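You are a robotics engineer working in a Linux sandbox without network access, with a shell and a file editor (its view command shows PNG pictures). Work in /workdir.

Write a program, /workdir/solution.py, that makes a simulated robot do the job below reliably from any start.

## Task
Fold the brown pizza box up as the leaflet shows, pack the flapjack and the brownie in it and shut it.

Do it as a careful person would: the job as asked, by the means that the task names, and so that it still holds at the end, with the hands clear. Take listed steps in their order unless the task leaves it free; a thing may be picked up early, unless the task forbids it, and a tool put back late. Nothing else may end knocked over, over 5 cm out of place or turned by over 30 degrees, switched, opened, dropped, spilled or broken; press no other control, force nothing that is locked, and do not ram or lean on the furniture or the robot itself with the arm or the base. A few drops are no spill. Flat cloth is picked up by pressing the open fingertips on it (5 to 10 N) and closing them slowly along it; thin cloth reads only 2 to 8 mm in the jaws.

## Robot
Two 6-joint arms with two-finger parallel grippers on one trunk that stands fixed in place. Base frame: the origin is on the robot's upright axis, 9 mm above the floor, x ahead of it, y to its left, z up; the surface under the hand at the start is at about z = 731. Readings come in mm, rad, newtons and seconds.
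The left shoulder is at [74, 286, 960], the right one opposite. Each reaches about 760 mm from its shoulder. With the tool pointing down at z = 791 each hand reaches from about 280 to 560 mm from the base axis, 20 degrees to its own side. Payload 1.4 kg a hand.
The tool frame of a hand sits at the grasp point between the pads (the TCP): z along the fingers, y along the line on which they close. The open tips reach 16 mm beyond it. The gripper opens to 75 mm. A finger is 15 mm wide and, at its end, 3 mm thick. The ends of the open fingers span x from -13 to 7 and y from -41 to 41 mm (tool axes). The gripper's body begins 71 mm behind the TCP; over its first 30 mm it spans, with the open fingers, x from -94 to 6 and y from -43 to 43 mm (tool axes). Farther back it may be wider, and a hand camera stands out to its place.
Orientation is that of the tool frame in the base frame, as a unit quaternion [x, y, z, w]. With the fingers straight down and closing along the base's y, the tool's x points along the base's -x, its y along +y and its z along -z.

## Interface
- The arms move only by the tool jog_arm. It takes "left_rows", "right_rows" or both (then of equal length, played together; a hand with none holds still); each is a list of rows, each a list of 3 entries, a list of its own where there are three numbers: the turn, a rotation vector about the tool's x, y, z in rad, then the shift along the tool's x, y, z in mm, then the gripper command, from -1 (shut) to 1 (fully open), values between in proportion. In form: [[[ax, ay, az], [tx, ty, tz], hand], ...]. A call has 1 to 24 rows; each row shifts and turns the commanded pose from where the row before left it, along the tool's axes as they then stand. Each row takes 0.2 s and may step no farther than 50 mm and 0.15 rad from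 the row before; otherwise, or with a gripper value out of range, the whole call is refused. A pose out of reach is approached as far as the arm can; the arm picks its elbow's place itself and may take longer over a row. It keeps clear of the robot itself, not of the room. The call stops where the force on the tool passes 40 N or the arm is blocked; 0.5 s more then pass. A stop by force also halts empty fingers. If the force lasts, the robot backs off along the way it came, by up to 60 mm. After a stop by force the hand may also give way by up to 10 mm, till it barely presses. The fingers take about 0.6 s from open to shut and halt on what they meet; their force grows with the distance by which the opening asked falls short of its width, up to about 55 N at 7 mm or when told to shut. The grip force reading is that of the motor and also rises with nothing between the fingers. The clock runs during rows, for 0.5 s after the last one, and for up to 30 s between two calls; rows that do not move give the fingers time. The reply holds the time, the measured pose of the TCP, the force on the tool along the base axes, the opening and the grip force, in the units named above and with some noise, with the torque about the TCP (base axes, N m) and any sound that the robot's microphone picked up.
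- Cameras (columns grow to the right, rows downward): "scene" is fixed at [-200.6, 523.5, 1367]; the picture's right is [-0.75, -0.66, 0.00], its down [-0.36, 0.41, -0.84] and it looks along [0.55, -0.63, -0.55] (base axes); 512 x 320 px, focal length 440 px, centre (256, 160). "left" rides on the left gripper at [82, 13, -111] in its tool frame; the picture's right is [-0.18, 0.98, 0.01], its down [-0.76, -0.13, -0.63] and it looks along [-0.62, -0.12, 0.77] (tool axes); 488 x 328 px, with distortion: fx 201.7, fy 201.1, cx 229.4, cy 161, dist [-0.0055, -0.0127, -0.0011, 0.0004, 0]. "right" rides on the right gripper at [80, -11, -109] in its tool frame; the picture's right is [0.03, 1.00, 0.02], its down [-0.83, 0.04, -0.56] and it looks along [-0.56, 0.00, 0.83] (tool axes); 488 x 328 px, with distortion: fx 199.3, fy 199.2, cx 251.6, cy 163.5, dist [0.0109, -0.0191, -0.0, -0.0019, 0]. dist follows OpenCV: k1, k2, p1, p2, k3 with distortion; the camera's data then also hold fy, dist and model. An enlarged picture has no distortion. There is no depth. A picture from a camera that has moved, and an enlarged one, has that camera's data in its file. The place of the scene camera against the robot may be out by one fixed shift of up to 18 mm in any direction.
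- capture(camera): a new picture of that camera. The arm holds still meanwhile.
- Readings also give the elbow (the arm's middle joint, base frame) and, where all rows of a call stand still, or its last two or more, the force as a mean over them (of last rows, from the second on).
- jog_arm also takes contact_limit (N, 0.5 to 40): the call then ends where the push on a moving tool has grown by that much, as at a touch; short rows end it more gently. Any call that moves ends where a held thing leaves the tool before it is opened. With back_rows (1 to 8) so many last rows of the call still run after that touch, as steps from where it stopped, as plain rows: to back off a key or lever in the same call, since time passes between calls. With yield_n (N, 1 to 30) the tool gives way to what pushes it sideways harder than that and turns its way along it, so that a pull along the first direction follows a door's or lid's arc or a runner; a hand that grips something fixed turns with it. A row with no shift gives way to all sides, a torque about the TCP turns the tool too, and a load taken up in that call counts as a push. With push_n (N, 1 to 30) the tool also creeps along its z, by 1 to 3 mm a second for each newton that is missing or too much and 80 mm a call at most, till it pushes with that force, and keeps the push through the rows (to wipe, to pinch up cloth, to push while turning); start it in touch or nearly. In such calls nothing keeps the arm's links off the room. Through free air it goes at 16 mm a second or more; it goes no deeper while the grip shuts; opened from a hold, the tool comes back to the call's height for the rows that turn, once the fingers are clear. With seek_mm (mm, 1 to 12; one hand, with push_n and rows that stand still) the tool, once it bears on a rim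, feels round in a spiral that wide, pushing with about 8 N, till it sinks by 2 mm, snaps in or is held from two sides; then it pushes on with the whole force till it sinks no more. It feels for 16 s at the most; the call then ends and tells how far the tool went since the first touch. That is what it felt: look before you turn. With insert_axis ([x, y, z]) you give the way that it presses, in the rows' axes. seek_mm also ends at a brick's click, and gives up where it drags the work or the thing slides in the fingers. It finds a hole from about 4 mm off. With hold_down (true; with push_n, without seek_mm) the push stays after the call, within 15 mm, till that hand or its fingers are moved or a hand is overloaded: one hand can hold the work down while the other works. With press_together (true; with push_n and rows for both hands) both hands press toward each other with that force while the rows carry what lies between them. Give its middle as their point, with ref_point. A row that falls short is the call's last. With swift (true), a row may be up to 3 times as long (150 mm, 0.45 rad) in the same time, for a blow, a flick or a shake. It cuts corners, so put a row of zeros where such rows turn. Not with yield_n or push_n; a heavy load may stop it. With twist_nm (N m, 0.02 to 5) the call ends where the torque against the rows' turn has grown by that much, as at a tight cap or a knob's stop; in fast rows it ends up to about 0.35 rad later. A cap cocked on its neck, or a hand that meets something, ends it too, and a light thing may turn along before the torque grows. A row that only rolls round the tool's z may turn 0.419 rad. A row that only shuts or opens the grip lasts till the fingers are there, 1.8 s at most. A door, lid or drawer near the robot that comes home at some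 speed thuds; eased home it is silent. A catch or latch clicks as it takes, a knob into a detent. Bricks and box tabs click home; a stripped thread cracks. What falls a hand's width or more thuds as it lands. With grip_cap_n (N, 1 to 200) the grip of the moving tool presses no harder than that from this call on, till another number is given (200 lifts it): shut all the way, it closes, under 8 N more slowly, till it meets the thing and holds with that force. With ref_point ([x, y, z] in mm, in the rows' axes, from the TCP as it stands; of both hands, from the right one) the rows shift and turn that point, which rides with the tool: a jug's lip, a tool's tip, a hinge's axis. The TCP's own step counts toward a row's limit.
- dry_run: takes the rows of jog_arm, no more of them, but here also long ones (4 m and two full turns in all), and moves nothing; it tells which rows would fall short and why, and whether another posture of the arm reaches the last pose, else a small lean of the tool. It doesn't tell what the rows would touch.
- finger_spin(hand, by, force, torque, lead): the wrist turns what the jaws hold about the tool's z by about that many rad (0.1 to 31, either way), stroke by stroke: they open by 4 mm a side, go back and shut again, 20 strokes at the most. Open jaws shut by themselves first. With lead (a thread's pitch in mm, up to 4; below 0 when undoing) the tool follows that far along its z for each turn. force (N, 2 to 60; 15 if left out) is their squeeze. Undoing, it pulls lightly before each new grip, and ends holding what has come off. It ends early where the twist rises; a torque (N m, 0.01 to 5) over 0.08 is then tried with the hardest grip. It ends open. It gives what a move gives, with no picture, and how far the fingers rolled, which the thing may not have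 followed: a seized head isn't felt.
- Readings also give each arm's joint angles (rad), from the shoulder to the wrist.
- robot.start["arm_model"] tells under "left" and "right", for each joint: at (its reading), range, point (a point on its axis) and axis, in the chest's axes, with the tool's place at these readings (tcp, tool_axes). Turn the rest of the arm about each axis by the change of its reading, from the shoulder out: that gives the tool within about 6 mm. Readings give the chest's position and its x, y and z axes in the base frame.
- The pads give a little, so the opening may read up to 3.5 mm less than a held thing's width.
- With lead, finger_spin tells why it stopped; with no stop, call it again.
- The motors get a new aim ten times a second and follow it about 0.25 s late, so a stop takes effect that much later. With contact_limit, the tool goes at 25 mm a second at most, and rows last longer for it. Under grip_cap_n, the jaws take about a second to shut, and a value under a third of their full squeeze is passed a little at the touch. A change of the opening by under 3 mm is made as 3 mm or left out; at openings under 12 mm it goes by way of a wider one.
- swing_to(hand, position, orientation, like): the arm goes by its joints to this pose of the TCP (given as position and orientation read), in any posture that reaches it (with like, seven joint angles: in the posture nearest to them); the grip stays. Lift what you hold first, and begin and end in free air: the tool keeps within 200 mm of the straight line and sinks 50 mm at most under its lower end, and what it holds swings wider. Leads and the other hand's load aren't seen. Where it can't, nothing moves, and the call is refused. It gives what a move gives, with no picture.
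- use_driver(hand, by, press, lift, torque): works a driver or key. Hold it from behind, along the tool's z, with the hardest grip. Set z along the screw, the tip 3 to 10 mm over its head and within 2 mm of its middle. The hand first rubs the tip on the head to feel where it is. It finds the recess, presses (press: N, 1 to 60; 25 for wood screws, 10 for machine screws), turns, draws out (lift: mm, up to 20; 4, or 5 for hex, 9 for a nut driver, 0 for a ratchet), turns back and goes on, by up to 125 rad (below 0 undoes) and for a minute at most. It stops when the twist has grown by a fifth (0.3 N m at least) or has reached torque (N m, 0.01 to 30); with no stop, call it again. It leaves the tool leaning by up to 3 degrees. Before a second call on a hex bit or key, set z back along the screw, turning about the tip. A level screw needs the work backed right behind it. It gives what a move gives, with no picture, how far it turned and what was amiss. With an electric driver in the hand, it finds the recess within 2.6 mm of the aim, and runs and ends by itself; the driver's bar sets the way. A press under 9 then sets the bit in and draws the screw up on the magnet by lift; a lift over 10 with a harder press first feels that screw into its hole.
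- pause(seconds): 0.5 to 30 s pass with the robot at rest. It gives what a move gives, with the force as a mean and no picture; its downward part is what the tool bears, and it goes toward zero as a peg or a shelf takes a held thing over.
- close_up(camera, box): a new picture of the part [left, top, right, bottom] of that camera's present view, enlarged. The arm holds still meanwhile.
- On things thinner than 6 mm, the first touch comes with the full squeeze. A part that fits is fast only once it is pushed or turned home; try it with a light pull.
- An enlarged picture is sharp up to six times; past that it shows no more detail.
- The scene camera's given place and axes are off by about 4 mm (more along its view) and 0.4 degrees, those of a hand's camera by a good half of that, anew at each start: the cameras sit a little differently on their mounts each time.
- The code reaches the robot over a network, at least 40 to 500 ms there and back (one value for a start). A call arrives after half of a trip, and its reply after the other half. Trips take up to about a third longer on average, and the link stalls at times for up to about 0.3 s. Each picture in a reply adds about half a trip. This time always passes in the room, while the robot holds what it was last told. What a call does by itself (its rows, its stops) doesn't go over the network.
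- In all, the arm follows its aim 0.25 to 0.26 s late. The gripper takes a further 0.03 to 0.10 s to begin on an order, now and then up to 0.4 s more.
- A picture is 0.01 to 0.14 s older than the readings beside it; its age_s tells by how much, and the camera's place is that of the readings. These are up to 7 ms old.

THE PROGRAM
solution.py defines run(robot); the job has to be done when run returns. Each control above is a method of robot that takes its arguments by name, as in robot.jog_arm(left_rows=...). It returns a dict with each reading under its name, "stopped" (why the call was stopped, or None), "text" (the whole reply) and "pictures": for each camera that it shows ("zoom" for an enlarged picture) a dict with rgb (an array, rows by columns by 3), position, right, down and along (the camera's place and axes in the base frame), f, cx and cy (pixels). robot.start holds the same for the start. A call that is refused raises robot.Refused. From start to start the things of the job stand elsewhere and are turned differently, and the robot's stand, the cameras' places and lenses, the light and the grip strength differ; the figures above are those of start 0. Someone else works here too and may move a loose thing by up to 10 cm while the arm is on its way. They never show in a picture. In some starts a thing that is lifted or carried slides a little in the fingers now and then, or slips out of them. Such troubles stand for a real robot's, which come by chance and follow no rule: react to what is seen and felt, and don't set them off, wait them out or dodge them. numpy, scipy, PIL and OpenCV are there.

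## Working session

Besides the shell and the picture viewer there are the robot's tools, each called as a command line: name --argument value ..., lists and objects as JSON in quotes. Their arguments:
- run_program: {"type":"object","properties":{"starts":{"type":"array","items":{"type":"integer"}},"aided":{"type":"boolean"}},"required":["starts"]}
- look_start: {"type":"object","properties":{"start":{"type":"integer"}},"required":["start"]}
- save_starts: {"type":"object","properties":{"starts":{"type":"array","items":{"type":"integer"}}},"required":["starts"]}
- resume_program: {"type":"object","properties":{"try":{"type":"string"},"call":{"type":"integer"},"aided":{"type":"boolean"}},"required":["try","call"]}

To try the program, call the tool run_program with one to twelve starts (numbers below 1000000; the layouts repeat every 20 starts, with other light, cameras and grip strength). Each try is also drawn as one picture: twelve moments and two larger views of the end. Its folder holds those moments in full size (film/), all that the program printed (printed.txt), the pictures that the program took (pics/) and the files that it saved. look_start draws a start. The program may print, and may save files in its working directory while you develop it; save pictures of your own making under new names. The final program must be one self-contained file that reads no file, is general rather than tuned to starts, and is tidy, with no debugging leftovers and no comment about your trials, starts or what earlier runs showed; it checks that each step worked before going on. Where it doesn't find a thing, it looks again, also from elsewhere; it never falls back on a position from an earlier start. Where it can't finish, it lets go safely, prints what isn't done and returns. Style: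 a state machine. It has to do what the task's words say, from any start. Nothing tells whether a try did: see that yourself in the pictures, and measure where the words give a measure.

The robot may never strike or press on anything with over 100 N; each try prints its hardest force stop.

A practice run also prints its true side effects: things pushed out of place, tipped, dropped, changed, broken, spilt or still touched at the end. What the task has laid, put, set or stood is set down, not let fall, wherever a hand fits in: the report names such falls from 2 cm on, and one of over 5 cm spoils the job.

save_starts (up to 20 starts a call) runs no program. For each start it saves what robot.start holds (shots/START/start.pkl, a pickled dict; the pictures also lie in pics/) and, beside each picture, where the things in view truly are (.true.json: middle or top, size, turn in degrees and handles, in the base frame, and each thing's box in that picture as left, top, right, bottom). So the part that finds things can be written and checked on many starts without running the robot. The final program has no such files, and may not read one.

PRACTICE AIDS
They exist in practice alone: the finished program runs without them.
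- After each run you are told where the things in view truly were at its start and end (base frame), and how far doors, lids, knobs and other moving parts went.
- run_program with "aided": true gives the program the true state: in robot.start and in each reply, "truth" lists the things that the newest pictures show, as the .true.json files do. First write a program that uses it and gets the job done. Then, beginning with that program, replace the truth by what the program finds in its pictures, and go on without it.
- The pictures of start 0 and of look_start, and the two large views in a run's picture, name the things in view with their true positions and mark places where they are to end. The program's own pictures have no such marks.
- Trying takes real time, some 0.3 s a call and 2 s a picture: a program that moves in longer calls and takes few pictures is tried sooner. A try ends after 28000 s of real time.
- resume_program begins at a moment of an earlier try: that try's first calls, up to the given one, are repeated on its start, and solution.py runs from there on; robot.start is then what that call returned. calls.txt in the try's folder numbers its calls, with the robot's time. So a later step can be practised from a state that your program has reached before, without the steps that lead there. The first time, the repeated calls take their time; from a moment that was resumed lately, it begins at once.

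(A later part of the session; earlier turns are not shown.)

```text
truly, at the end (base frame, mm): brown pizza box middle [363.0, -25.0, 752.0], turned -178.0 degrees; flapjack middle [276.0, 184.0, 767.0], turned 91.0 degrees; brown pizza box inside top [363.0, -26.0, 754.0], turned -178.0 degrees; brownie middle [376.0, 166.0, 767.0], turned 90.0 degrees; brown pizza box lid flap middle [373.0, -274.0, 913.0], turned to 60.0 degrees (shut 90.0, open 0.0); brown pizza box lid middle [371.0, -221.0, 831.0], turned to 35.0 degrees (shut 90.0, open 0.0); brown pizza box left lid wing middle [449.0, -207.0, 846.0], turned to 101.7 degrees (shut 90.0, open 0.0); brown pizza box right lid wing middle [291.0, -213.0, 846.0], turned to 97.1 degrees (shut 90.0, open 0.0); brown pizza box back wall middle [368.0, -140.0, 762.0], turned to 10.2 degrees (shut 90.0, open 0.0); brown pizza box right back ear middle [307.0, -119.0, 781.0], turned to 80.1 degrees (shut 90.0, open 0.0); brown pizza box left back ear middle [426.0, -113.0, 780.0], turned to 82.9 degrees (shut 90.0, open 0.0); brown pizza box right side middle [277.0, -27.0, 777.0], turned to 89.0 degrees (shut 90.0, open 0.0); brown pizza box left side middle [450.0, -20.0, 777.0], turned to 90.3 degrees (shut 90.0, open 0.0); tray bake board middle [326.0, 164.0, 752.0], turned -94.0 degrees; yellow t-shirt middle [613.0, -65.0, 778.0], its own corners (two of the hem, then the upper outer ends) [[534.0, -71.0, 748.0], [606.0, -62.0, 748.0], [664.0, -163.0, 748.0], [557.0, 10.0, 748.0]], the middle of its top edge [697.0, -87.0, 752.0], 21% lying open; box leaflet middle [663.0, -456.0, 880.0], turned -89.0 degrees
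truly, parts that move: brown pizza box right side turns from 90 (shut) to 0 (open) degrees: 0 at the start, 0 to 142.9 on the way, 89 at the end; brown pizza box right front ear turns from 90 (shut) to 0 (open) degrees: -0 at the start, -19.3 to 146.2 on the way, 89.6 at the end; brown pizza box front wall turns from 90 (shut) to 0 (open) degrees: -0 at the start, -1.1 to 93 on the way, 89.4 at the end; brown pizza box wall top turns from 90 (shut) to 0 (open) degrees: -0 at the start, -2.3 to 87.3 on the way, 85.7 at the end; brown pizza box inner wall turns from 90 (shut) to 0 (open) degrees: 0 at the start, -0.1 to 121.7 on the way, 93.4 at the end; brown pizza box right back ear turns from 90 (shut) to 0 (open) degrees: 0 at the start, -19.3 to 147.8 on the way, 80.1 at the end; brown pizza box back wall turns from 90 (shut) to 0 (open) degrees: -0 at the start, -5.3 to 14.2 on the way, 10.2 at the end; brown pizza box left side turns from 90 (shut) to 0 (open) degrees: 0 at the start, 0 to 134.4 on the way, 90.3 at the end
While trying to fold up the lid's wings and flap: a hand would come too near to the robot
While trying to fold up the back wall: a move was cut short: stopped in row 3 (right hand): the force on the tool passed its limit at 40 N (the readings are from after the stop); the commanded pose is now the measured one
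While trying to fold up the back wall: the right hand has no free way
While trying to fold up the back wall: the right hand has no free way
While trying to fold up the back wall: the right hand has no free way
While trying to fold up the back wall: the right hand has no free way
While trying to fold up the back wall: the right hand has no free way
While trying to fold up the back wall: the right hand has no free way
While trying to fold up the back wall: the right hand has no free way
While trying to fold up the back wall: the right hand has no free way
While trying to fold up the back wall: the right hand has no free way
While trying to fold up the back wall: the right hand has no free way
While trying to fold up the back wall: the right hand has no free way
While trying to fold up the back wall: the right hand has no free way

start 106: the program ran to its end; ended at 2481 s after 1777 calls; force stops 0; side effects: none; picture: runs/074_start106/film.png
truly, at the start (base frame, mm): brown pizza box middle [342.0, -195.0, 739.0], turned 177.0 degrees; flapjack middle [415.0, 131.0, 757.0], turned -98.0 degrees; brown pizza box inside top [341.0, -197.0, 740.0], turned 177.0 degrees; brownie middle [321.0, 99.0, 757.0], turned 96.0 degrees; tray bake board middle [360.0, 117.0, 742.0], turned -82.0 degrees; brown pizza box right side middle [231.0, -189.0, 739.0], turned to 0.0 degrees (shut 90.0, open 0.0); brown pizza box back wall middle [335.0, -311.0, 739.0], turned to -0.0 degrees (shut 90.0, open 0.0); brown pizza box left side middle [452.0, -201.0, 739.0], turned to 0.0 degrees (shut 90.0, open 0.0); brown pizza box front wall middle [348.0, -80.0, 739.0], turned to -0.0 degrees (shut 90.0, open 0.0); brown pizza box inner wall middle [351.0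, -25.0, 739.0], turned to 0.0 degrees (shut 90.0, open 0.0); brown pizza box right back ear middle [225.0, -304.0, 739.0], turned to 0.0 degrees (shut 90.0, open 0.0); brown pizza box wall top middle [350.0, -52.0, 739.0], turned to -0.0 degrees (shut 90.0, open 0.0); brown pizza box left back ear middle [445.0, -316.0, 739.0], turned to 0.0 degrees (shut 90.0, open 0.0); brown pizza box right front ear middle [238.0, -72.0, 739.0], turned to -0.0 degrees (shut 90.0, open 0.0); brown pizza box left front ear middle [459.0, -84.0, 739.0], turned to -0.0 degrees (shut 90.0, open 0.0); brown pizza box lid middle [329.0, -421.0, 739.0], turned to 0.0 degrees (shut 90.0, open 0.0)
truly, at the end (base frame, mm): brown pizza box inside top [343.0, -95.0, 740.0], turned -176.0 degrees; brown pizza box back wall middle [349.0, -185.0, 763.0], turned to 90.0 degrees (shut 90.0, open 0.0); brown pizza box right back ear middle [289.0, -186.0, 763.0], turned to 89.6 degrees (shut 90.0, open 0.0); brown pizza box lid middle [343.0, -99.0, 783.0], turned to 92.2 degrees (shut 90.0, open 0.0); box leaflet middle [610.0, -528.0, 870.0], turned -88.0 degrees; brown pizza box right lid wing middle [263.0, -101.0, 765.0], turned to 94.6 degrees (shut 90.0, open 0.0); tray bake board middle [360.0, 117.0, 742.0], turned -82.0 degrees; brown pizza box right side middle [256.0, -99.0, 763.0], turned to 89.4 degrees (shut 90.0, open 0.0); brown pizza box left side middle [429.0, -88.0, 763.0], turned to 91.6 degrees (shut 90.0, open 0.0); brown pizza box wall top middle [337.0, -5.0, 787.0], turned to 80.3 degrees (shut 90.0, open 0.0); brown pizza box inner wall middle [337.0, -9.0, 764.0], turned to 98.7 degrees (shut 90.0, open 0.0); brown pizza box front wall middle [337.0, -2.0, 763.0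], turned to 89.5 degrees (shut 90.0, open 0.0); yellow t-shirt middle [613.0, -111.0, 769.0], its own corners (two of the hem, then the upper outer ends) [[533.0, -110.0, 739.0], [606.0, -107.0, 739.0], [654.0, -213.0, 738.0], [564.0, -30.0, 738.0]], the middle of its top edge [694.0, -140.0, 742.0], 21% lying open
truly, parts that move: brown pizza box right side turns from 90 (shut) to 0 (open) degrees: 0 at the start, 0 to 141 on the way, 89.4 at the end; brown pizza box back wall turns from 90 (shut) to 0 (open) degrees: -0 at the start, -3.9 to 90.5 on the way, 90 at the end; brown pizza box left side turns from 90 (shut) to 0 (open) degrees: 0 at the start, 0 to 135.8 on the way, 91.6 at the end; brown pizza box front wall turns from 90 (shut) to 0 (open) degrees: -0 at the start, -0.6 to 93.4 on the way, 89.5 at the end; brown pizza box inner wall turns from 90 (shut) to 0 (open) degrees: 0 at the start, -0.1 to 121.3 on the way, 98.7 at the end; brown pizza box right back ear turns from 90 (shut) to 0 (open) degrees: 0 at the start, -13.6 to 133.4 on the way, 89.6 at the end; brown pizza box wall top turns from 90 (shut) to 0 (open) degrees: -0 at the start, -0 to 87.5 on the way, 80.3 at the end; brown pizza box left back ear turns from 90 (shut) to 0 (open) degrees: 0 at the start, -2.7 to 141.3 on the way, 89.6 at the end
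While trying to fold up the sides: a hand would come too near to the robot
While trying to pack the flapjack and the brownie: a move was cut short: stopped in row 7 (left hand): the held thing left the tool; the commanded pose is now the measured one
The box is folded, packed and shut.

start 107: the program ran to its end; ended at 1256 s after 814 calls; force stops 0; side effects: apple tee was pushed out of place; apple tee is still touched; picture: runs/074_start107/film.png
truly, at the start (base frame, mm): brown pizza box middle [353.0, -199.0, 741.0], turned 154.0 degrees; flapjack middle [320.0, 155.0, 759.0], turned 88.0 degrees; brown pizza box inside top [352.0, -200.0, 743.0], turned 154.0 degrees; brownie middle [398.0, 92.0, 759.0], turned -120.0 degrees; brown pizza box back wall middle [302.0, -303.0, 741.0], turned to 0.1 degrees (shut 90.0, open 0.0); brown pizza box left side middle [452.0, -247.0, 741.0], turned to 0.0 degrees (shut 90.0, open 0.0); brown pizza box right side middle [253.0, -151.0, 741.0], turned to -0.0 degrees (shut 90.0, open 0.0); brown pizza box left back ear middle [402.0, -350.0, 741.0], turned to -0.0 degrees (shut 90.0, open 0.0); brown pizza box front wall middle [403.0, -94.0, 742.0], turned to -0.1 degrees (shut 90.0, open 0.0); brown pizza box right back ear middle [203.0, -254.0, 741.0], turned to 0.1 degrees (shut 90.0, open 0.0); brown pizza box wall top middle [415.0, -70.0, 742.0], turned to -0.0 degrees (shut 90.0, open 0.0); brown pizza box left front ear middle [503.0, -141.0, 742.0], turned to 1.4 degrees (shut 90.0, open 0.0); brown pizza box right front ear middle [304.0, -45.0, 742.0], turned to -0.0 degrees (shut 90.0, open 0.0); brown pizza box lid middle [254.0, -402.0, 741.0], turned to 0.2 degrees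 (shut 90.0, open 0.0); brown pizza box inner wall middle [427.0, -46.0, 742.0], turned to -0.0 degrees (shut 90.0, open 0.0); brown pizza box left lid wing middle [343.0, -449.0, 741.0], turned to -0.0 degrees (shut 90.0, open 0.0)
truly, at the end (base frame, mm): brown pizza box middle [363.0, -238.0, 741.0], turned 178.0 degrees; flapjack middle [320.0, 155.0, 759.0], turned 88.0 degrees; brown pizza box inside top [363.0, -239.0, 742.0], turned 178.0 degrees; brownie middle [398.0, 92.0, 759.0], turned -120.0 degrees; brown pizza box inner wall middle [370.0, -68.0, 741.0], turned to -0.5 degrees (shut 90.0, open 0.0); brown pizza box wall top middle [369.0, -95.0, 741.0], turned to 0.5 degrees (shut 90.0, open 0.0); brown pizza box front wall middle [368.0, -122.0, 741.0], turned to -0.0 degrees (shut 90.0, open 0.0); brown pizza box left front ear middle [430.0, -146.0, 769.0], turned to 77.8 degrees (shut 90.0, open 0.0); yellow t-shirt middle [463.0, -89.0, 760.0], its own corners (two of the hem, then the upper outer ends) [[458.0, -176.0, 741.0], [504.0, -103.0, 741.0], [598.0, -64.0, 740.0], [364.0, -94.0, 743.0]], the middle of its top edge [517.0, -16.0, 745.0], 22% lying open; brown pizza box right front ear middle [303.0, -145.0, 770.0], turned to 85.9 degrees (shut 90.0, open 0.0); brown pizza box left side middle [454.0, -241.0, 764.0], turned to 79.6 degrees (shut 90.0, open 0.0); brown pizza box right side middle [272.0, -234.0, 764.0], turned to 77.4 degrees (shut 90.0, open 0.0); tray bake board middle [370.0, 126.0, 744.0], turned -104.0 degrees; brown pizza box left back ear middle [425.0, -331.0, 769.0], turned to 84.7 degrees (shut 90.0, open 0.0); brown pizza box right back ear middle [294.0, -328.0, 770.0], turned to 80.3 degrees (shut 90.0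, open 0.0); brown pizza box back wall middle [359.0, -353.0, 741.0], turned to -0.0 degrees (shut 90.0, open 0.0)
truly, parts that move: brown pizza box back wall turns from 90 (shut) to 0 (open) degrees: 0.1 at the start, 0 to 0.2 on the way, -0 at the end; brown pizza box left side turns from 90 (shut) to 0 (open) degrees: 0 at the start, 0 to 137 on the way, 79.6 at the end; brown pizza box right side turns from 90 (shut) to 0 (open) degrees: -0 at the start, -0 to 138.5 on the way, 77.4 at the end; brown pizza box left back ear turns from 90 (shut) to 0 (open) degrees: -0 at the start, -5.1 to 145.3 on the way, 84.7 at the end; brown pizza box front wall turns from 90 (shut) to 0 (open) degrees: -0.1 at the start, -0.1 to 0.3 on the way, -0 at the end; brown pizza box right back ear turns from 90 (shut) to 0 (open) degrees: 0.1 at the start, -8.4 to 140.5 on the way, 80.3 at the end; brown pizza box wall top turns from 90 (shut) to 0 (open) degrees: -0 at the start, -0 to 9.5 on the way, 0.5 at the end; brown pizza box left front ear turns from 90 (shut) to 0 (open) degrees: 1.4 at the start, -5.4 to 158.9 on the way, 77.8 at the end

start 108: the program ran to its end; ended at 2523 s after 1615 calls; force stops 0; side effects: none; picture: runs/074_start108/film.png
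truly, at the start (base frame, mm): brown pizza box middle [353.0, -189.0, 732.0], turned 154.0 degrees; flapjack middle [433.0, 126.0, 750.0], turned -116.0 degrees; brown pizza box inside top [352.0, -191.0, 733.0], turned 154.0 degrees; brownie middle [348.0, 159.0, 750.0], turned -142.0 degrees; brown pizza box right side middle [254.0, -140.0, 732.0], turned to 0.0 degrees (shut 90.0, open 0.0); brown pizza box back wall middle [301.0, -293.0, 732.0], turned to -0.0 degrees (shut 90.0, open 0.0); brown pizza box left side middle [452.0, -238.0, 732.0], turned to 0.0 degrees (shut 90.0, open 0.0); brown pizza box front wall middle [404.0, -85.0, 732.0], turned to -0.0 degrees (shut 90.0, open 0.0); brown pizza box wall top middle [416.0, -61.0, 732.0], turned to 0.0 degrees (shut 90.0, open 0.0); brown pizza box right back ear middle [203.0, -243.0, 732.0], turned to 0.0 degrees (shut 90.0, open 0.0); brown pizza box left back ear middle [401.0, -341.0, 732.0], turned to 0.0 degrees (shut 90.0, open 0.0); brown pizza box right front ear middle [306.0, -35.0, 732.0], turned to -0.0 degrees (shut 90.0, open 0.0); brown pizza box left front ear middle [504.0, -133.0, 732.0], turned to 0.0 degrees (shut 90.0, open 0.0); brown pizza box inner wall middle [428.0, -37.0, 732.0], turned to 0.0 degrees (shut 90.0, open 0.0); brown pizza box lid middle [252.0, -392.0, 732.0], turned to 0.0 degrees (shut 90.0, open 0.0); brown pizza box right lid wing middle [161.0, -350.0, 732.0], turned to 0.0 degrees (shut 90.0, open 0.0)
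truly, at the end (base frame, mm): brown pizza box middle [380.0, -83.0, 732.0], turned -176.0 degrees; brown pizza box inside top [380.0, -85.0, 733.0], turned -176.0 degrees; brown pizza box right back ear middle [326.0, -175.0, 756.0], turned to 89.6 degrees (shut 90.0, open 0.0); brown pizza box back wall middle [386.0, -174.0, 756.0], turned to 90.1 degrees (shut 90.0, open 0.0); tray bake board middle [379.0, 160.0, 735.0], turned -122.0 degrees; brown pizza box lid middle [380.0, -88.0, 777.0], turned to 92.1 degrees (shut 90.0, open 0.0); box leaflet middle [626.0, -514.0, 863.0], turned -99.0 degrees; brown pizza box right lid wing middle [299.0, -91.0, 758.0], turned to 91.9 degrees (shut 90.0, open 0.0); brown pizza box right side middle [293.0, -89.0, 756.0], turned to 89.4 degrees (shut 90.0, open 0.0); brown pizza box left side middle [466.0, -77.0, 756.0], turned to 89.4 degrees (shut 90.0, open 0.0); brown pizza box wall top middle [374.0, 5.0, 780.0], turned to 82.7 degrees (shut 90.0, open 0.0); brown pizza box front wall middle [374.0, 9.0, 756.0], turned to 89.4 degrees (shut 90.0, open 0.0); brown pizza box inner wall middle [374.0, 2.0, 757.0], turned to 96.4 degrees (shut 90.0, open 0.0); brown pizza box lid flap middle [375.0, -2.0, 754.0], turned to 88.1 degrees (shut 90.0, open 0.0); yellow t-shirt middle [605.0, -91.0, 763.0], its own corners (two of the hem, then the upper outer ends) [[525.0, -91.0, 732.0], [598.0, -86.0, 732.0], [649.0, -191.0, 731.0], [554.0, -11.0, 731.0]], the middle of its top edge [687.0, -117.0, 735.0], 21% lying open
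truly, parts that move: brown pizza box right side turns from 90 (shut) to 0 (open) degrees: 0 at the start, 0 to 137 on the way, 89.4 at the end; brown pizza box back wall turns from 90 (shut) to 0 (open) degrees: -0 at the start, -0.1 to 90.5 on the way, 90.1 at the end; brown pizza box left side turns from 90 (shut) to 0 (open) degrees: 0 at the start, 0 to 138.5 on the way, 89.4 at the end; brown pizza box front wall turns from 90 (shut) to 0 (open) degrees: -0 at the start, -0.1 to 92.2 on the way, 89.4 at the end; brown pizza box wall top turns from 90 (shut) to 0 (open) degrees: 0 at the start, -0.5 to 86.2 on the way, 82.7 at the end; brown pizza box right back ear turns from 90 (shut) to 0 (open) degrees: 0 at the start, -5.4 to 144 on the way, 89.6 at the end; brown pizza box left back ear turns from 90 (shut) to 0 (open) degrees: 0 at the start, -8.3 to 142.3 on the way, 89.6 at the end; brown pizza box right front ear turns from 90 (shut) to 0 (open) degrees: -0 at the start, -5.5 to 146.3 on the way, 89.6 at the end
The box is folded, packed and shut.

start 109: the program ran to its end; ended at 2621 s after 1791 calls; force stops 0; side effects: none; picture: runs/074_start109/film.png
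truly, at the start (base frame, mm): brown pizza box middle [367.0, -165.0, 742.0], turned 173.0 degrees; flapjack middle [423.0, 169.0, 761.0], turned 75.0 degrees; brown pizza box inside top [367.0, -167.0, 744.0], turned 173.0 degrees; brownie middle [338.0, 215.0, 761.0], turned -106.0 degrees; tray bake board middle [384.0, 174.0, 746.0], turned -115.0 degrees; brown pizza box right side middle [257.0, -151.0, 742.0], turned to 0.0 degrees (shut 90.0, open 0.0); brown pizza box back wall middle [353.0, -280.0, 742.0], turned to -0.0 degrees (shut 90.0, open 0.0); brown pizza box left side middle [477.0, -179.0, 742.0], turned to 0.0 degrees (shut 90.0, open 0.0); brown pizza box front wall middle [382.0, -50.0, 742.0], turned to -0.0 degrees (shut 90.0, open 0.0); brown pizza box wall top middle [385.0, -23.0, 742.0], turned to -0.0 degrees (shut 90.0, open 0.0); brown pizza box right back ear middle [243.0, -265.0, 742.0], turned to 0.0 degrees (shut 90.0, open 0.0); brown pizza box inner wall middle [388.0, 4.0, 742.0], turned to 0.0 degrees (shut 90.0, open 0.0); brown pizza box right front ear middle [272.0, -35.0, 742.0], turned to -0.0 degrees (shut 90.0, open 0.0); brown pizza box left back ear middle [462.0, -293.0, 742.0], turned to 0.0 degrees (shut 90.0, open 0.0); brown pizza box left front ear middle [492.0, -62.0, 742.0], turned to -0.0 degrees (shut 90.0, open 0.0); brown pizza box lid middle [339.0, -389.0, 742.0], turned to 0.0 degrees (shut 90.0, open 0.0)
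truly, at the end (base frame, mm): brown pizza box middle [366.0, -90.0, 742.0], turned 171.0 degrees; flapjack middle [395.0, -95.0, 754.0], turned 82.0 degrees; brown pizza box inside top [366.0, -92.0, 744.0], turned 171.0 degrees; brownie middle [328.0, -85.0, 754.0], turned 80.0 degrees; brown pizza box right lid wing middle [272.0, -176.0, 865.0], turned to 95.9 degrees (shut 90.0, open 0.0); brown pizza box lid flap middle [351.0, -186.0, 962.0], turned to 45.8 degrees (shut 90.0, open 0.0); brown pizza box lid middle [348.0, -207.0, 863.0], turned to 48.2 degrees (shut 90.0, open 0.0); brown pizza box right side middle [281.0, -76.0, 767.0], turned to 89.1 degrees (shut 90.0, open 0.0); brown pizza box left lid wing middle [430.0, -201.0, 865.0], turned to 96.7 degrees (shut 90.0, open 0.0); brown pizza box right back ear middle [293.0, -169.0, 767.0], turned to 88.1 degrees (shut 90.0, open 0.0); brown pizza box wall top middle [380.0, -3.0, 791.0], turned to 87.4 degrees (shut 90.0, open 0.0); brown pizza box back wall middle [349.0, -197.0, 760.0], turned to 45.9 degrees (shut 90.0, open 0.0); brown pizza box inner wall middle [380.0, -6.0, 767.0], turned to 91.7 degrees (shut 90.0, open 0.0); brown pizza box front wall middle [381.0, 1.0, 767.0], turned to 89.4 degrees (shut 90.0, open 0.0); brown pizza box left back ear middle [412.0, -188.0, 767.0], turned to 85.7 degrees (shut 90.0, open 0.0); brown pizza box left side middle [452.0, -104.0, 767.0], turned to 89.1 degrees (shut 90.0, open 0.0)
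truly, parts that move: brown pizza box right side turns from 90 (shut) to 0 (open) degrees: 0 at the start, 0 to 140.9 on the way, 89.1 at the end; brown pizza box back wall turns from 90 (shut) to 0 (open) degrees: -0 at the start, -8.7 to 90.5 on the way, 45.9 at the end; brown pizza box left side turns from 90 (shut) to 0 (open) degrees: 0 at the start, 0 to 135.3 on the way, 89.1 at the end; brown pizza box front wall turns from 90 (shut) to 0 (open) degrees: -0 at the start, -1.1 to 92 on the way, 89.4 at the end; brown pizza box wall top turns from 90 (shut) to 0 (open) degrees: -0 at the start, -1.7 to 89.5 on the way, 87.4 at the end; brown pizza box right back ear turns from 90 (shut) to 0 (open) degrees: 0 at the start, -13.4 to 157.3 on the way, 88.1 at the end; brown pizza box inner wall turns from 90 (shut) to 0 (open) degrees: 0 at the start, 0 to 126.1 on the way, 91.7 at the end; brown pizza box right front ear turns from 90 (shut) to 0 (open) degrees: -0 at the start, -13.4 to 144.6 on the way, 89.6 at the end
While trying to pack the flapjack and the brownie: a move was cut short: stopped in row 7 (left hand): the held thing left the tool; the commanded pose is now the measured one
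While trying to shut the lid: the left hand has no free way
While trying to shut the lid: the left hand has no free way
While trying to shut the lid: the left hand has no free way
While trying to shut the lid: the left hand has no free way
While trying to shut the lid: the left hand has no free way
While trying to shut the lid: the left hand has no free way
While trying to shut the lid: the left hand has no free way
While trying to shut the lid: the left hand has no free way
While trying to shut the lid: the left hand has no free way
While trying to shut the lid: the left hand has no free way
While trying to shut the lid: the left hand has no free way
While trying to shut the lid: the left hand has no free way
While trying to shut the lid: the left hand has no free way

start 110: the program ran to its end; ended at 3170 s after 1795 calls; force stops 0; side effects: none; picture: runs/074_start110/film.png
truly, at the start (base frame, mm): brown pizza box middle [321.0, -159.0, 742.0], turned 173.0 degrees; flapjack middle [280.0, 139.0, 761.0], turned 86.0 degrees; brown pizza box inside top [320.0, -161.0, 744.0], turned 173.0 degrees; brownie middle [376.0, 116.0, 761.0], turned -88.0 degrees; tray bake board middle [325.0, 150.0, 746.0], turned -107.0 degrees; brown pizza box inner wall middle [341.0, 10.0, 742.0], turned to 0.0 degrees (shut 90.0, open 0.0); brown pizza box wall top middle [338.0, -17.0, 742.0], turned to -0.0 degrees (shut 90.0, open 0.0); brown pizza box front wall middle [335.0, -44.0, 742.0], turned to -0.0 degrees (shut 90.0, open 0.0); brown pizza box right front ear middle [225.0, -29.0, 742.0], turned to -0.0 degrees (shut 90.0, open 0.0); brown pizza box right side middle [211.0, -146.0, 742.0], turned to 0.0 degrees (shut 90.0, open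 0.0); brown pizza box left front ear middle [445.0, -56.0, 742.0], turned to -0.0 degrees (shut 90.0, open 0.0); brown pizza box back wall middle [307.0, -274.0, 742.0], turned to -0.0 degrees (shut 90.0, open 0.0); brown pizza box right back ear middle [197.0, -260.0, 742.0], turned to 0.0 degrees (shut 90.0, open 0.0); brown pizza box left side middle [431.0, -173.0, 742.0], turned to 0.0 degrees (shut 90.0, open 0.0); brown pizza box left back ear middle [417.0, -287.0, 742.0], turned to 0.0 degrees (shut 90.0, open 0.0); brown pizza box lid middle [294.0, -384.0, 742.0], turned to 0.0 degrees (shut 90.0, open 0.0)
truly, at the end (base frame, mm): brown pizza box middle [375.0, -79.0, 742.0], turned -170.0 degrees; brown pizza box inside top [375.0, -80.0, 744.0], turned -170.0 degrees; brown pizza box right back ear middle [331.0, -176.0, 767.0], turned to 89.6 degrees (shut 90.0, open 0.0); brown pizza box back wall middle [391.0, -169.0, 767.0], turned to 90.0 degrees (shut 90.0, open 0.0); tray bake board middle [325.0, 151.0, 746.0], turned -107.0 degrees; brown pizza box lid middle [376.0, -84.0, 787.0], turned to 92.2 degrees (shut 90.0, open 0.0); brown pizza box right lid wing middle [297.0, -95.0, 768.0], turned to 98.6 degrees (shut 90.0, open 0.0); brown pizza box right side middle [289.0, -94.0, 767.0], turned to 89.4 degrees (shut 90.0, open 0.0); box leaflet middle [646.0, -479.0, 874.0], turned -105.0 degrees; brown pizza box left side middle [460.0, -64.0, 767.0], turned to 89.4 degrees (shut 90.0, open 0.0); brown pizza box wall top middle [359.0, 9.0, 791.0], turned to 82.9 degrees (shut 90.0, open 0.0); brown pizza box front wall middle [359.0, 12.0, 767.0], turned to 89.4 degrees (shut 90.0, open 0.0); brown pizza box inner wall middle [360.0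, 5.0, 768.0], turned to 96.2 degrees (shut 90.0, open 0.0); brown pizza box lid flap middle [361.0, 1.0, 764.0], turned to 88.0 degrees (shut 90.0, open 0.0); yellow t-shirt middle [599.0, -87.0, 773.0], its own corners (two of the hem, then the upper outer ends) [[520.0, -89.0, 742.0], [592.0, -83.0, 742.0], [645.0, -187.0, 742.0], [547.0, -8.0, 742.0]], the middle of its top edge [682.0, -112.0, 746.0], 21% lying open
truly, parts that move: brown pizza box inner wall turns from 90 (shut) to 0 (open) degrees: 0 at the start, -0.1 to 122 on the way, 96.2 at the end; brown pizza box wall top turns from 90 (shut) to 0 (open) degrees: -0 at the start, -0 to 83.6 on the way, 82.9 at the end; brown pizza box front wall turns from 90 (shut) to 0 (open) degrees: -0 at the start, -0.1 to 93.3 on the way, 89.4 at the end; brown pizza box right front ear turns from 90 (shut) to 0 (open) degrees: -0 at the start, -10.8 to 145.9 on the way, 89.9 at the end; brown pizza box right side turns from 90 (shut) to 0 (open) degrees: 0 at the start, 0 to 139.7 on the way, 89.4 at the end; brown pizza box left front ear turns from 90 (shut) to 0 (open) degrees: -0 at the start, -8 to 143.7 on the way, 89.6 at the end; brown pizza box back wall turns from 90 (shut) to 0 (open) degrees: -0 at the start, -0.5 to 90.5 on the way, 90 at the end; brown pizza box right back ear turns from 90 (shut) to 0 (open) degrees: 0 at the start, -10.8 to 139.9 on the way, 89.6 at the end
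While trying to fold up the lid's wings and flap: the hands have no room to work
The box is folded, packed and shut.

start 111: the program ran to its end; ended at 2560 s after 1710 calls; force stops 0; side effects: none; picture: runs/074_start111/film.png
truly, at the start (base frame, mm): brown pizza box middle [322.0, -188.0, 748.0], turned -179.0 degrees; flapjack middle [405.0, 179.0, 767.0], turned -80.0 degrees; brown pizza box inside top [322.0, -190.0, 750.0], turned -179.0 degrees; brownie middle [319.0, 189.0, 767.0], turned -95.0 degrees; brown pizza box back wall middle [324.0, -304.0, 748.0], turned to -0.0 degrees (shut 90.0, open 0.0); brown pizza box left side middle [432.0, -186.0, 748.0], turned to 0.0 degrees (shut 90.0, open 0.0); brown pizza box right side middle [211.0, -190.0, 748.0], turned to 0.0 degrees (shut 90.0, open 0.0); brown pizza box left back ear middle [434.0, -301.0, 748.0], turned to 0.0 degrees (shut 90.0, open 0.0); brown pizza box right back ear middle [213.0, -305.0, 748.0], turned to 0.0 degrees (shut 90.0, open 0.0); brown pizza box front wall middle [319.0, -72.0, 748.0], turned to -0.0 degrees (shut 90.0, open 0.0); brown pizza box wall top middle [319.0, -45.0, 748.0], turned to -0.0 degrees (shut 90.0, open 0.0); brown pizza box left front ear middle [430.0, -69.0, 748.0], turned to -0.0 degrees (shut 90.0, open 0.0); brown pizza box right front ear middle [209.0, -73.0, 748.0], turned to -0.0 degrees (shut 90.0, open 0.0); brown pizza box lid middle [326.0, -414.0, 748.0], turned to 0.0 degrees (shut 90.0, open 0.0); brown pizza box inner wall middle [318.0, -18.0, 748.0], turned to 0.0 degrees (shut 90.0, open 0.0); brown pizza box left lid wing middle [426.0, -416.0, 748.0], turned to 0.0 degrees (shut 90.0, open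 0.0)
truly, at the end (base frame, mm): brown pizza box middle [363.0, -73.0, 748.0], turned -174.0 degrees; brown pizza box inside top [363.0, -75.0, 750.0], turned -174.0 degrees; brown pizza box right back ear middle [313.0, -167.0, 772.0], turned to 89.6 degrees (shut 90.0, open 0.0); tray bake board middle [352.0, 195.0, 752.0], turned -94.0 degrees; brown pizza box back wall middle [373.0, -165.0, 772.0], turned to 87.6 degrees (shut 90.0, open 0.0); brown pizza box lid middle [364.0, -80.0, 793.0], turned to 94.6 degrees (shut 90.0, open 0.0); brown pizza box right lid wing middle [284.0, -86.0, 774.0], turned to 96.5 degrees (shut 90.0, open 0.0); brown pizza box right side middle [277.0, -82.0, 772.0], turned to 89.6 degrees (shut 90.0, open 0.0); box leaflet middle [668.0, -502.0, 879.0], turned -82.0 degrees; brown pizza box left side middle [449.0, -64.0, 772.0], turned to 89.6 degrees (shut 90.0, open 0.0); brown pizza box wall top middle [354.0, 15.0, 796.0], turned to 85.3 degrees (shut 90.0, open 0.0); brown pizza box front wall middle [353.0, 18.0, 772.0], turned to 89.4 degrees (shut 90.0, open 0.0); brown pizza box inner wall middle [354.0, 11.0, 773.0], turned to 93.9 degrees (shut 90.0, open 0.0); brown pizza box right front ear middle [297.0, 9.0, 772.0], turned to 89.6 degrees (shut 90.0, open 0.0); brown pizza box lid flap middle [355.0, 7.0, 770.0], turned to 85.1 degrees (shut 90.0, open 0.0)
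truly, parts that move: brown pizza box back wall turns from 90 (shut) to 0 (open) degrees: -0 at the start, -6.4 to 90.5 on the way, 87.6 at the end; brown pizza box left side turns from 90 (shut) to 0 (open) degrees: 0 at the start, 0 to 135.5 on the way, 89.6 at the end; brown pizza box right side turns from 90 (shut) to 0 (open) degrees: 0 at the start, 0 to 144.5 on the way, 89.6 at the end; brown pizza box left back ear turns from 90 (shut) to 0 (open) degrees: 0 at the start, -2.2 to 149.3 on the way, 89.6 at the end; brown pizza box right back ear turns from 90 (shut) to 0 (open) degrees: 0 at the start, -23.5 to 150 on the way, 89.6 at the end; brown pizza box front wall turns from 90 (shut) to 0 (open) degrees: -0 at the start, -1.6 to 93.8 on the way, 89.4 at the end; brown pizza box wall top turns from 90 (shut) to 0 (open) degrees: -0 at the start, -2.8 to 85.7 on the way, 85.3 at the end; brown pizza box left front ear turns from 90 (shut) to 0 (open) degrees: -0 at the start, -2.3 to 144.6 on the way, 89.6 at the end
While trying to fold in the ears: a hand would come too near to the robot
The box is folded, packed and shut.
```

```bash
cd /workdir; grep -v "look " runs/074_start105/debug.txt | grep -A22 "== back_wall 1 " | cut -c1-260; echo; grep -v "look " runs/074_start109/debug.txt | grep -A16 "== shut 1 " | cut -c1-260; echo;  grep -v "look " runs/074_start107/debug.txt | head -50 | cut -c1-200
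```

```text
[1401] == back_wall 1 t=2249
[1401] ! choose  (('back', 25, 10, -1, 0), ((0, 12), 90, 15, -1)) 0.8
[1418] lid nan nan nan nan
[1434] seen [363. -39.   4.] back 8(nan) lid 8(nan)
[1434] == back_wall 2 t=2308
[1434] ! choose  (('back', 0, 10, -1, 50), ((0, 40), 90, 15, -1)) 1.0
[1447] ! TROUBLE a move was cut short: stopped in row 3 (right hand): the force on the tool passed its limit at 40 N (the readings are from after the stop); the commanded pose is now the measured one ['back_wall', 'work', 'raise_back', 'go', 'play', 'send']
[1447] == back_wall 3 t=2344
[1448] ! reset left [ -8. -39. -20.  10. -10. -16.]
[1449] ! reset left [-1. -1. -1.  0. -0. -2.]
[1451] ! reset right [ 1. -6.  2. -9. 23. -9.]
[1452] ! reset right [-1. -1.  0. -2.  0. -0.]
[1455] ! travel right 28 [27, 0, 0.05, 3]
[1455] ! TROUBLE the right hand has no free way ['recover', 'inspect', 'close_views', 'view', 'travel']
[1455] == back_wall 4 t=2362
[1455] ! reset left [ -9. -22. -19.  12.  11.  12.]
[1456] ! reset right [-1.  0. -0.  1. -0. -0.]
[1459] ! travel right 28 [26, 0, 0.05, 3]
[1459] ! TROUBLE the right hand has no free way ['recover', 'inspect', 'close_views', 'view', 'travel']
[1459] == back_wall 5 t=2366
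[1459] ! reset left [ -9. -18. -17.  -3. -11.  -8.]
[1460] ! reset right [0. 0. 0. 0. 0. 0.]
[1463] ! travel right 28 [26, 0, 0.05, 3]

[1661] == shut 1 t=2482
[1661] ! choose  (('front', 0, 0, 1, 38), ('back', 0, 0, -1, 66)) 0.1
[1684] upright nan nan nan nan nan tip [ -2.8 -77.5  75.7] err [-2.8 -1.1  2.9] F [ 4. -8. -3.] w 74.9
[1690] eased nan nan nan nan nan tip [  1.1 -55.4  52.1] err [1.1 1.9 2.4] F [-6. -4.  2.] w 74.9
[1707] follow 0 [1. 0. 0.] [ 1.3  1.2 -0.2] [0. 0.] nan nan nan nan nan
[1709] follow 1 [ 1.2  0.3 -0. ] [ 3.5 -0.1  0.4] [-0.  0.] nan nan nan nan nan
[1711] follow 1 [1.6 0.3 0. ] [ 3.3 -0.1  0.4] [-0.  0.] nan nan nan nan nan
[1713] follow 1 [2.  0.3 0.1] [3.2 0.  0.5] [-0.  0.] nan nan nan nan nan
[1715] follow 1 [2.3 0.3 0.1] [2.9 0.1 0.6] [-0.  -0.1] nan nan nan nan nan
[1717] follow 1 [2.7 0.3 0.1] [2.8 0.1 0.6] [-0.  -0.1] nan nan nan nan nan
[1719] follow 1 [3.  0.3 0.2] [2.3 0.2 0.4] [-0.  -0.1] nan nan nan nan nan
[1721] follow 2 [3.3 0.4 0.2] [7.  0.3 0.6] [-0.1 -0.1] nan nan nan nan nan
[1723] follow 2 [4.1 0.4 0.3] [6.4 0.4 0.5] [-0.1 -0.1] nan nan nan nan nan
[1725] follow 2 [4.9 0.5 0.3] [5.6 0.5 0.2] [-0.3 -0.2] nan nan nan nan nan
[1727] follow 2 [5.6 0.6 0.4] [5.4 0.6 0.4] [-0.2 -0.3] nan nan nan nan nan
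[1729] follow 2 [6.2 0.7 0.4] [5.2 0.8 0.3] [-0.3 -0.4] nan nan nan nan nan
[1731] follow 2 [6.8 0.9 0.4] [4.9 0.7 0.2] [-0.4 -0.5] nan nan nan nan nan

[0] == survey 1 t=0
[17] lens right [ 0.1 -1.1  2. ]
[53] lens left [0.7 1.  0.4]
[76] leaflet 484.0 -328.0 4 0.22
[84] == free 1 t=156
[84] ! choose  [((0, -40), -90, 0, -1)] 0.0
[95] follow 0 [  2.   0. -14.] [10.6  1.4 -0.1] [0. 0.] 
[97] follow 0 [  3.1   0.1 -14. ] [10.   1.3 -0. ] [0. 0.] 
[99] follow 0 [  4.1   0.3 -14. ] [4.7 1.6 0.1] [ 0. -0.] 
[101] follow 0 [  4.6   0.4 -14. ] [3.2 0.6 0.7] [ 0. -0.] 
[103] follow 0 [  4.9   0.5 -14. ] [2.9 0.4 0.8] [ 0. -0.] 
[105] follow 1 [  5.2   0.5 -14. ] [0.6 0.7 1.6] [0.1 0. ] 
[113] seen [ 334. -185.  -26.] 
[113] == free 2 t=194
[116] cloth on 12 [112.] [134.]
[116] ! choose  ((200, 30, -1), ((-45, 120), 90, 15, 1)) 1.7
[129] cloth  tip [147.4 128.5   2.9] err [1.6 4.3 0.9] F [-0. -0.  9.] w 8.6
[141] pulled  tip [171.2 126.5   3.1] err [-28.6   2.3  -4.8] F [-8. -1.  7.] w 8.3
[155] seen [ 333. -184.  -25.] 
[155] == free 3 t=269
[158] cloth on 0 [] []
[159] == sides 1 t=276
[159] ! choose  [('side+', 0, 0, -1, 0)] 0.0
[190] pry side+ 0.41 nan/67/8/1 0.21 1.13 nan/65/0/-8 | nan/54/12/-2 0.40 nan/54/10/4 nan/54/9/3 nan/53/15/5 nan/37/0/2 cap -0.5,-28,0 rest nan
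[198] seen [ 336. -185.  -25.] side+ 17(nan)
[198] == sides 2 t=334
[198] ! choose  (('side+', -55, 10, -1, 12), ((-45, 60), 65, 15, 1)) 0.8
[221] follow 0 [4.2 3.  0. ] [-2.5 -2.3 -2.7] [-0.1 -0. ] nan
[223] follow 1 [ 3.6  2.8 -0.3] [ 1.1 -1.4 -3. ] [-0.2  0.1] nan
[225] follow 2 [ 3.7  2.6 -0.7] [ 4.8 -1.2 -4.2] [-0.7  0. ] nan
[227] follow 3 [ 4.3  2.4 -1.1] [ 7.7 -0.2 -3.8] [-0.7  0.1] nan
[229] follow 3 [ 5.   2.4 -1.6] [ 5.3 -0.2 -2.3] [-0.7  0.1] nan
[231] follow 3 [ 5.5  2.3 -1.8] [ 4.1 -0.3 -2.2] [-0.7  0.1] nan
[233] follow 4 [ 5.9  2.3 -2. ] [-0.7 -1.9  0.3] [-0.7  0.1] nan
[235] follow 5 [ 5.8  1.5 -2. ] [ 3.2 -1.9  0.4] [-0.7  0.1] nan
[237] follow 6 [ 6.1  0.8 -1.9] [ 0.5 -0.5  0.7] [-0.7  0.1] nan
[239] follow 7 [ 6.2  0.6 -1.8] [-2.2  0.7  1.2] [-0.7  0.1] nan
[241] follow 8 [ 5.9  0.7 -1.7] [3.5 0.4 1.7] [-0.8  0. ] nan
[241] bent side+ nan
[259] seen [ 333. -184.  -26.] side+ 85(nan)
[259] == sides 3 t=469
[259] ! choose  [('side-', 25, 0, 1, 0)] 0.3
[288] pry side- 0.27 nan/68/9/2 0.24 0.79 0.84 nan/66/0/-4 | nan/55/10/-0 0.27 nan/55/8/4 nan/54/15/5 nan/54/13/6 nan/37/0/3 cap -0.5,-28,0 rest nan
[296] seen [ 333. -184.  -26.] side- 16(nan)
[296] == sides 4 t=530
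[296] ! place bend_over [ 333. -184.  -26.] [ 370. -240.   -4.] 1.5 4
[296] ! choose  [('side+', 0, 0, -1, -2)] 0.0
[327] seen [ 370. -239.   -3.] side+ 82(nan)
[327] == sides 5 t=572
[327] ! choose  (('side-', -55, -10, -1, 5), ((25, 60), 115, 30, -1)) 1.5
```

View /workdir/runs/074_start105/film.png

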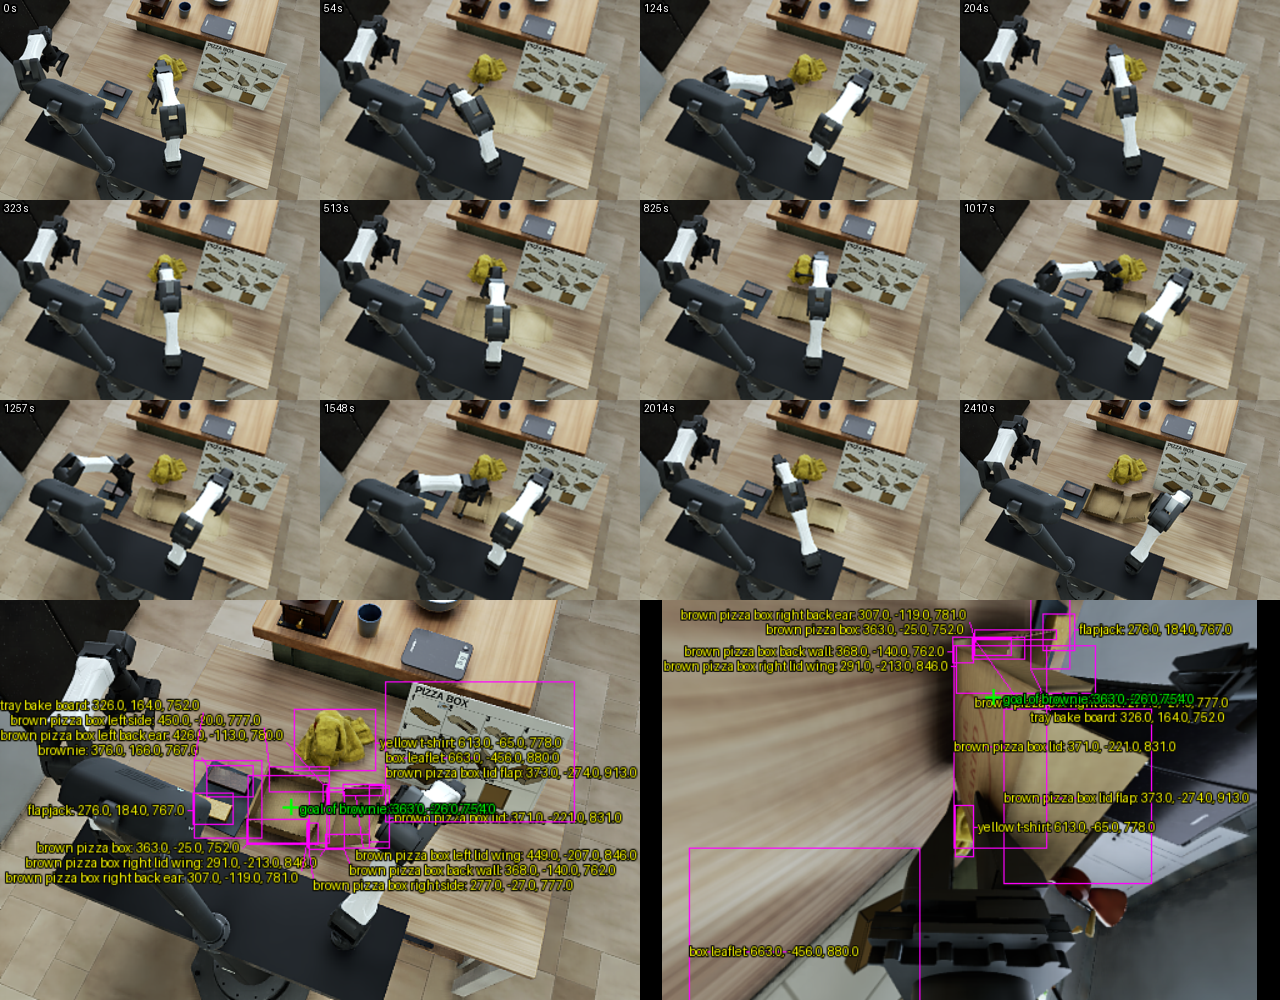

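```bash
cd /workdir && cat /tmp/ff.py | head -20; python3 /tmp/ff.py 074_start105 1440 12 | cut -c1-220;  grep -v "look \|follow" runs/074_start109/debug.txt | grep -A22 "== shut 1 " | cut -c1-230; grep -n -A32 "def travel" dev/rig.py | grep DEV
```

```text
import sys,pickle,numpy as np
L=pickle.load(open('runs/%s/log.pkl'%sys.argv[1],'rb')); c=int(sys.argv[2]); n=int(sys.argv[3]); base=int(sys.argv[4]) if len(sys.argv)>4 else 0
f=lambda v,p=0:' '.join('%.*f'%(p,x) for x in v)
I=[i for i in range(c-base+1) if L[i][0]=='jog_arm'][-n:]
for i in I:
    _,k,r=L[i]; print(i+base,[s[0]+str(len(k[s])) for s in k if 'rows' in s],*['%s p %s F %s q %s w%.0f |'%(s[0],f(r[s+'_position']),f(r[s+'_wrist_force']),f(np.delete(r[s+'_joint angles'],2),1),r[s+'_gripper_width']) for s in('left','right') if abs(r[s+'_position'][2])<930 or s+'_rows' in k])
1414 ['r10'] l p 361 -28 769 F 0 1 12 q 0.8 0.8 1.5 0.6 1.4 -0.7 w50 | r p 415 -366 780 F -2 -2 6 q -0.4 0.8 1.7 0.8 1.0 -0.5 w2 |
1416 ['r24'] l p 362 -28 769 F 0 1 13 q 0.8 0.8 1.5 0.6 1.4 -0.7 w50 | r p 413 -285 916 F -6 -4 -2 q 0.2 0.3 1.7 0.9 1.9 0.0 w2 |
1418 ['r8'] l p 362 -29 769 F 1 1 13 q 0.8 0.8 1.5 0.6 1.4 -0.7 w50 | r p 408 -240 942 F -10 -6 -2 q 0.4 0.5 1.5 1.2 2.1 0.2 w2 |
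1420 ['r24'] l p 361 -29 769 F 0 1 13 q 0.8 0.8 1.5 0.6 1.4 -0.7 w50 | r p 414 -344 844 F -4 2 0 q -0.2 0.5 1.8 0.8 1.3 -0.3 w29 |
1422 ['r1'] l p 361 -29 769 F -1 1 13 q 0.8 0.8 1.5 0.6 1.4 -0.7 w50 | r p 414 -344 844 F -4 2 0 q -0.2 0.5 1.8 0.8 1.3 -0.3 w29 |
1424 ['r7'] l p 361 -29 769 F -1 1 14 q 0.8 0.8 1.5 0.6 1.4 -0.7 w50 | r p 413 -351 884 F -0 2 -5 q -0.2 0.4 1.7 0.9 1.3 -0.3 w29 |
1426 ['l9'] l p 366 -26 849 F -0 1 -3 q 0.8 0.7 1.4 0.8 1.4 -0.7 w50 | r p 413 -351 884 F 0 1 -3 q -0.2 0.4 1.7 0.9 1.3 -0.3 w29 |
1428 ['r9'] l p 365 -26 849 F -0 0 -4 q 0.8 0.7 1.4 0.8 1.4 -0.7 w50 | r p 338 -372 1005 F 2 1 -4 q -0.3 0.1 1.6 1.3 1.6 -0.0 w75 |
1430 ['l13'] l p 354 -144 889 F -7 14 -3 q 1.0 0.9 0.8 1.0 1.6 -0.0 w75 |
1433 ['l22'] l p 324 -160 880 F 5 -9 0 q 1.1 0.7 1.3 0.8 2.0 1.6 w75 |
1436 ['r17'] l p 324 -160 880 F 5 -9 1 q 1.1 0.7 1.3 0.8 2.0 1.6 w75 | r p 395 -403 843 F -6 7 1 q -0.6 0.9 1.3 1.4 0.8 -0.8 w0 |
1439 ['l24'] l p 360 -7 849 F 5 -8 -1 q 0.8 0.6 1.5 0.8 1.4 -0.6 w50 | r p 394 -403 843 F -6 8 2 q -0.6 0.9 1.3 1.4 0.8 -0.8 w0 |
[1661] == shut 1 t=2482
[1661] ! choose  (('front', 0, 0, 1, 38), ('back', 0, 0, -1, 66)) 0.1
[1684] upright nan nan nan nan nan tip [ -2.8 -77.5  75.7] err [-2.8 -1.1  2.9] F [ 4. -8. -3.] w 74.9
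[1690] eased nan nan nan nan nan tip [  1.1 -55.4  52.1] err [1.1 1.9 2.4] F [-6. -4.  2.] w 74.9
[1737] pushed nan nan nan nan nan tip [-0.7 91.3 56.5] err [-0.2  4.3  0.6] F [-9. 15.  2.] w 0.0
[1742] pressed nan nan nan nan nan tip [  0.  -59.7  56.3] err [ 0.  -3.7 10.9] F [ -4. -10.  12.] w 74.2
[1750] home nan nan nan nan nan tip [  1.  -58.5  46.4] err [ 1.  -3.1  4.2] F [-3. -6. 14.] w 74.5
[1750] short 4.2
[1765] seen [366. -92.  -8.] back 51(nan) lid 52(nan) flap 40(nan)
[1765] == shut 2 t=2580
[1765] ! choose  (('front', 0, 10, 1, 38), ('back', -20, 0, -1, 66)) 0.4
[1765] ! travel left 22 [20, 0, 0.05, 1]
[1765] ! TROUBLE the left hand has no free way ['shut', 'work', 'shut_lid', 'approach', 'hover', 'travel', 'travel']
[1765] == shut 3 t=2580
[1765] ! reset left [  5.  29. -32.  20.  17.  15.]
[1766] ! reset right [ -4. -15. -33.  23.  13. -11.]
[1767] ! travel left 26 [26, 0, 0.05, 3]
[1767] ! TROUBLE the left hand has no free way ['recover', 'inspect', 'close_views', 'view', 'park', 'travel']
[1767] == shut 4 t=2597
[1767] ! reset left [ 1.  1.  3. -2.  1. -0.]
[1768] ! reset right [-2. -1. -0.  0.  2.  0.]
[1769] ! travel left 28 [28, 0, 0.05, 3]
[1769] ! TROUBLE the left hand has no free way ['recover', 'inspect', 'close_views', 'view', 'park', 'travel']
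276-        if least > 10: debug("! travel", arm.side, round(least), max([round(self.cramp(arm_spheres(arm, a + t * (b - a), opening))), i, round(t, 2), np.argmax(self.why).item()] for i, (a, b) in enumerate(zip(best, best[1:])) for t in np.arange(0.05, 1, 0.1).tolist()))  #DEV
```

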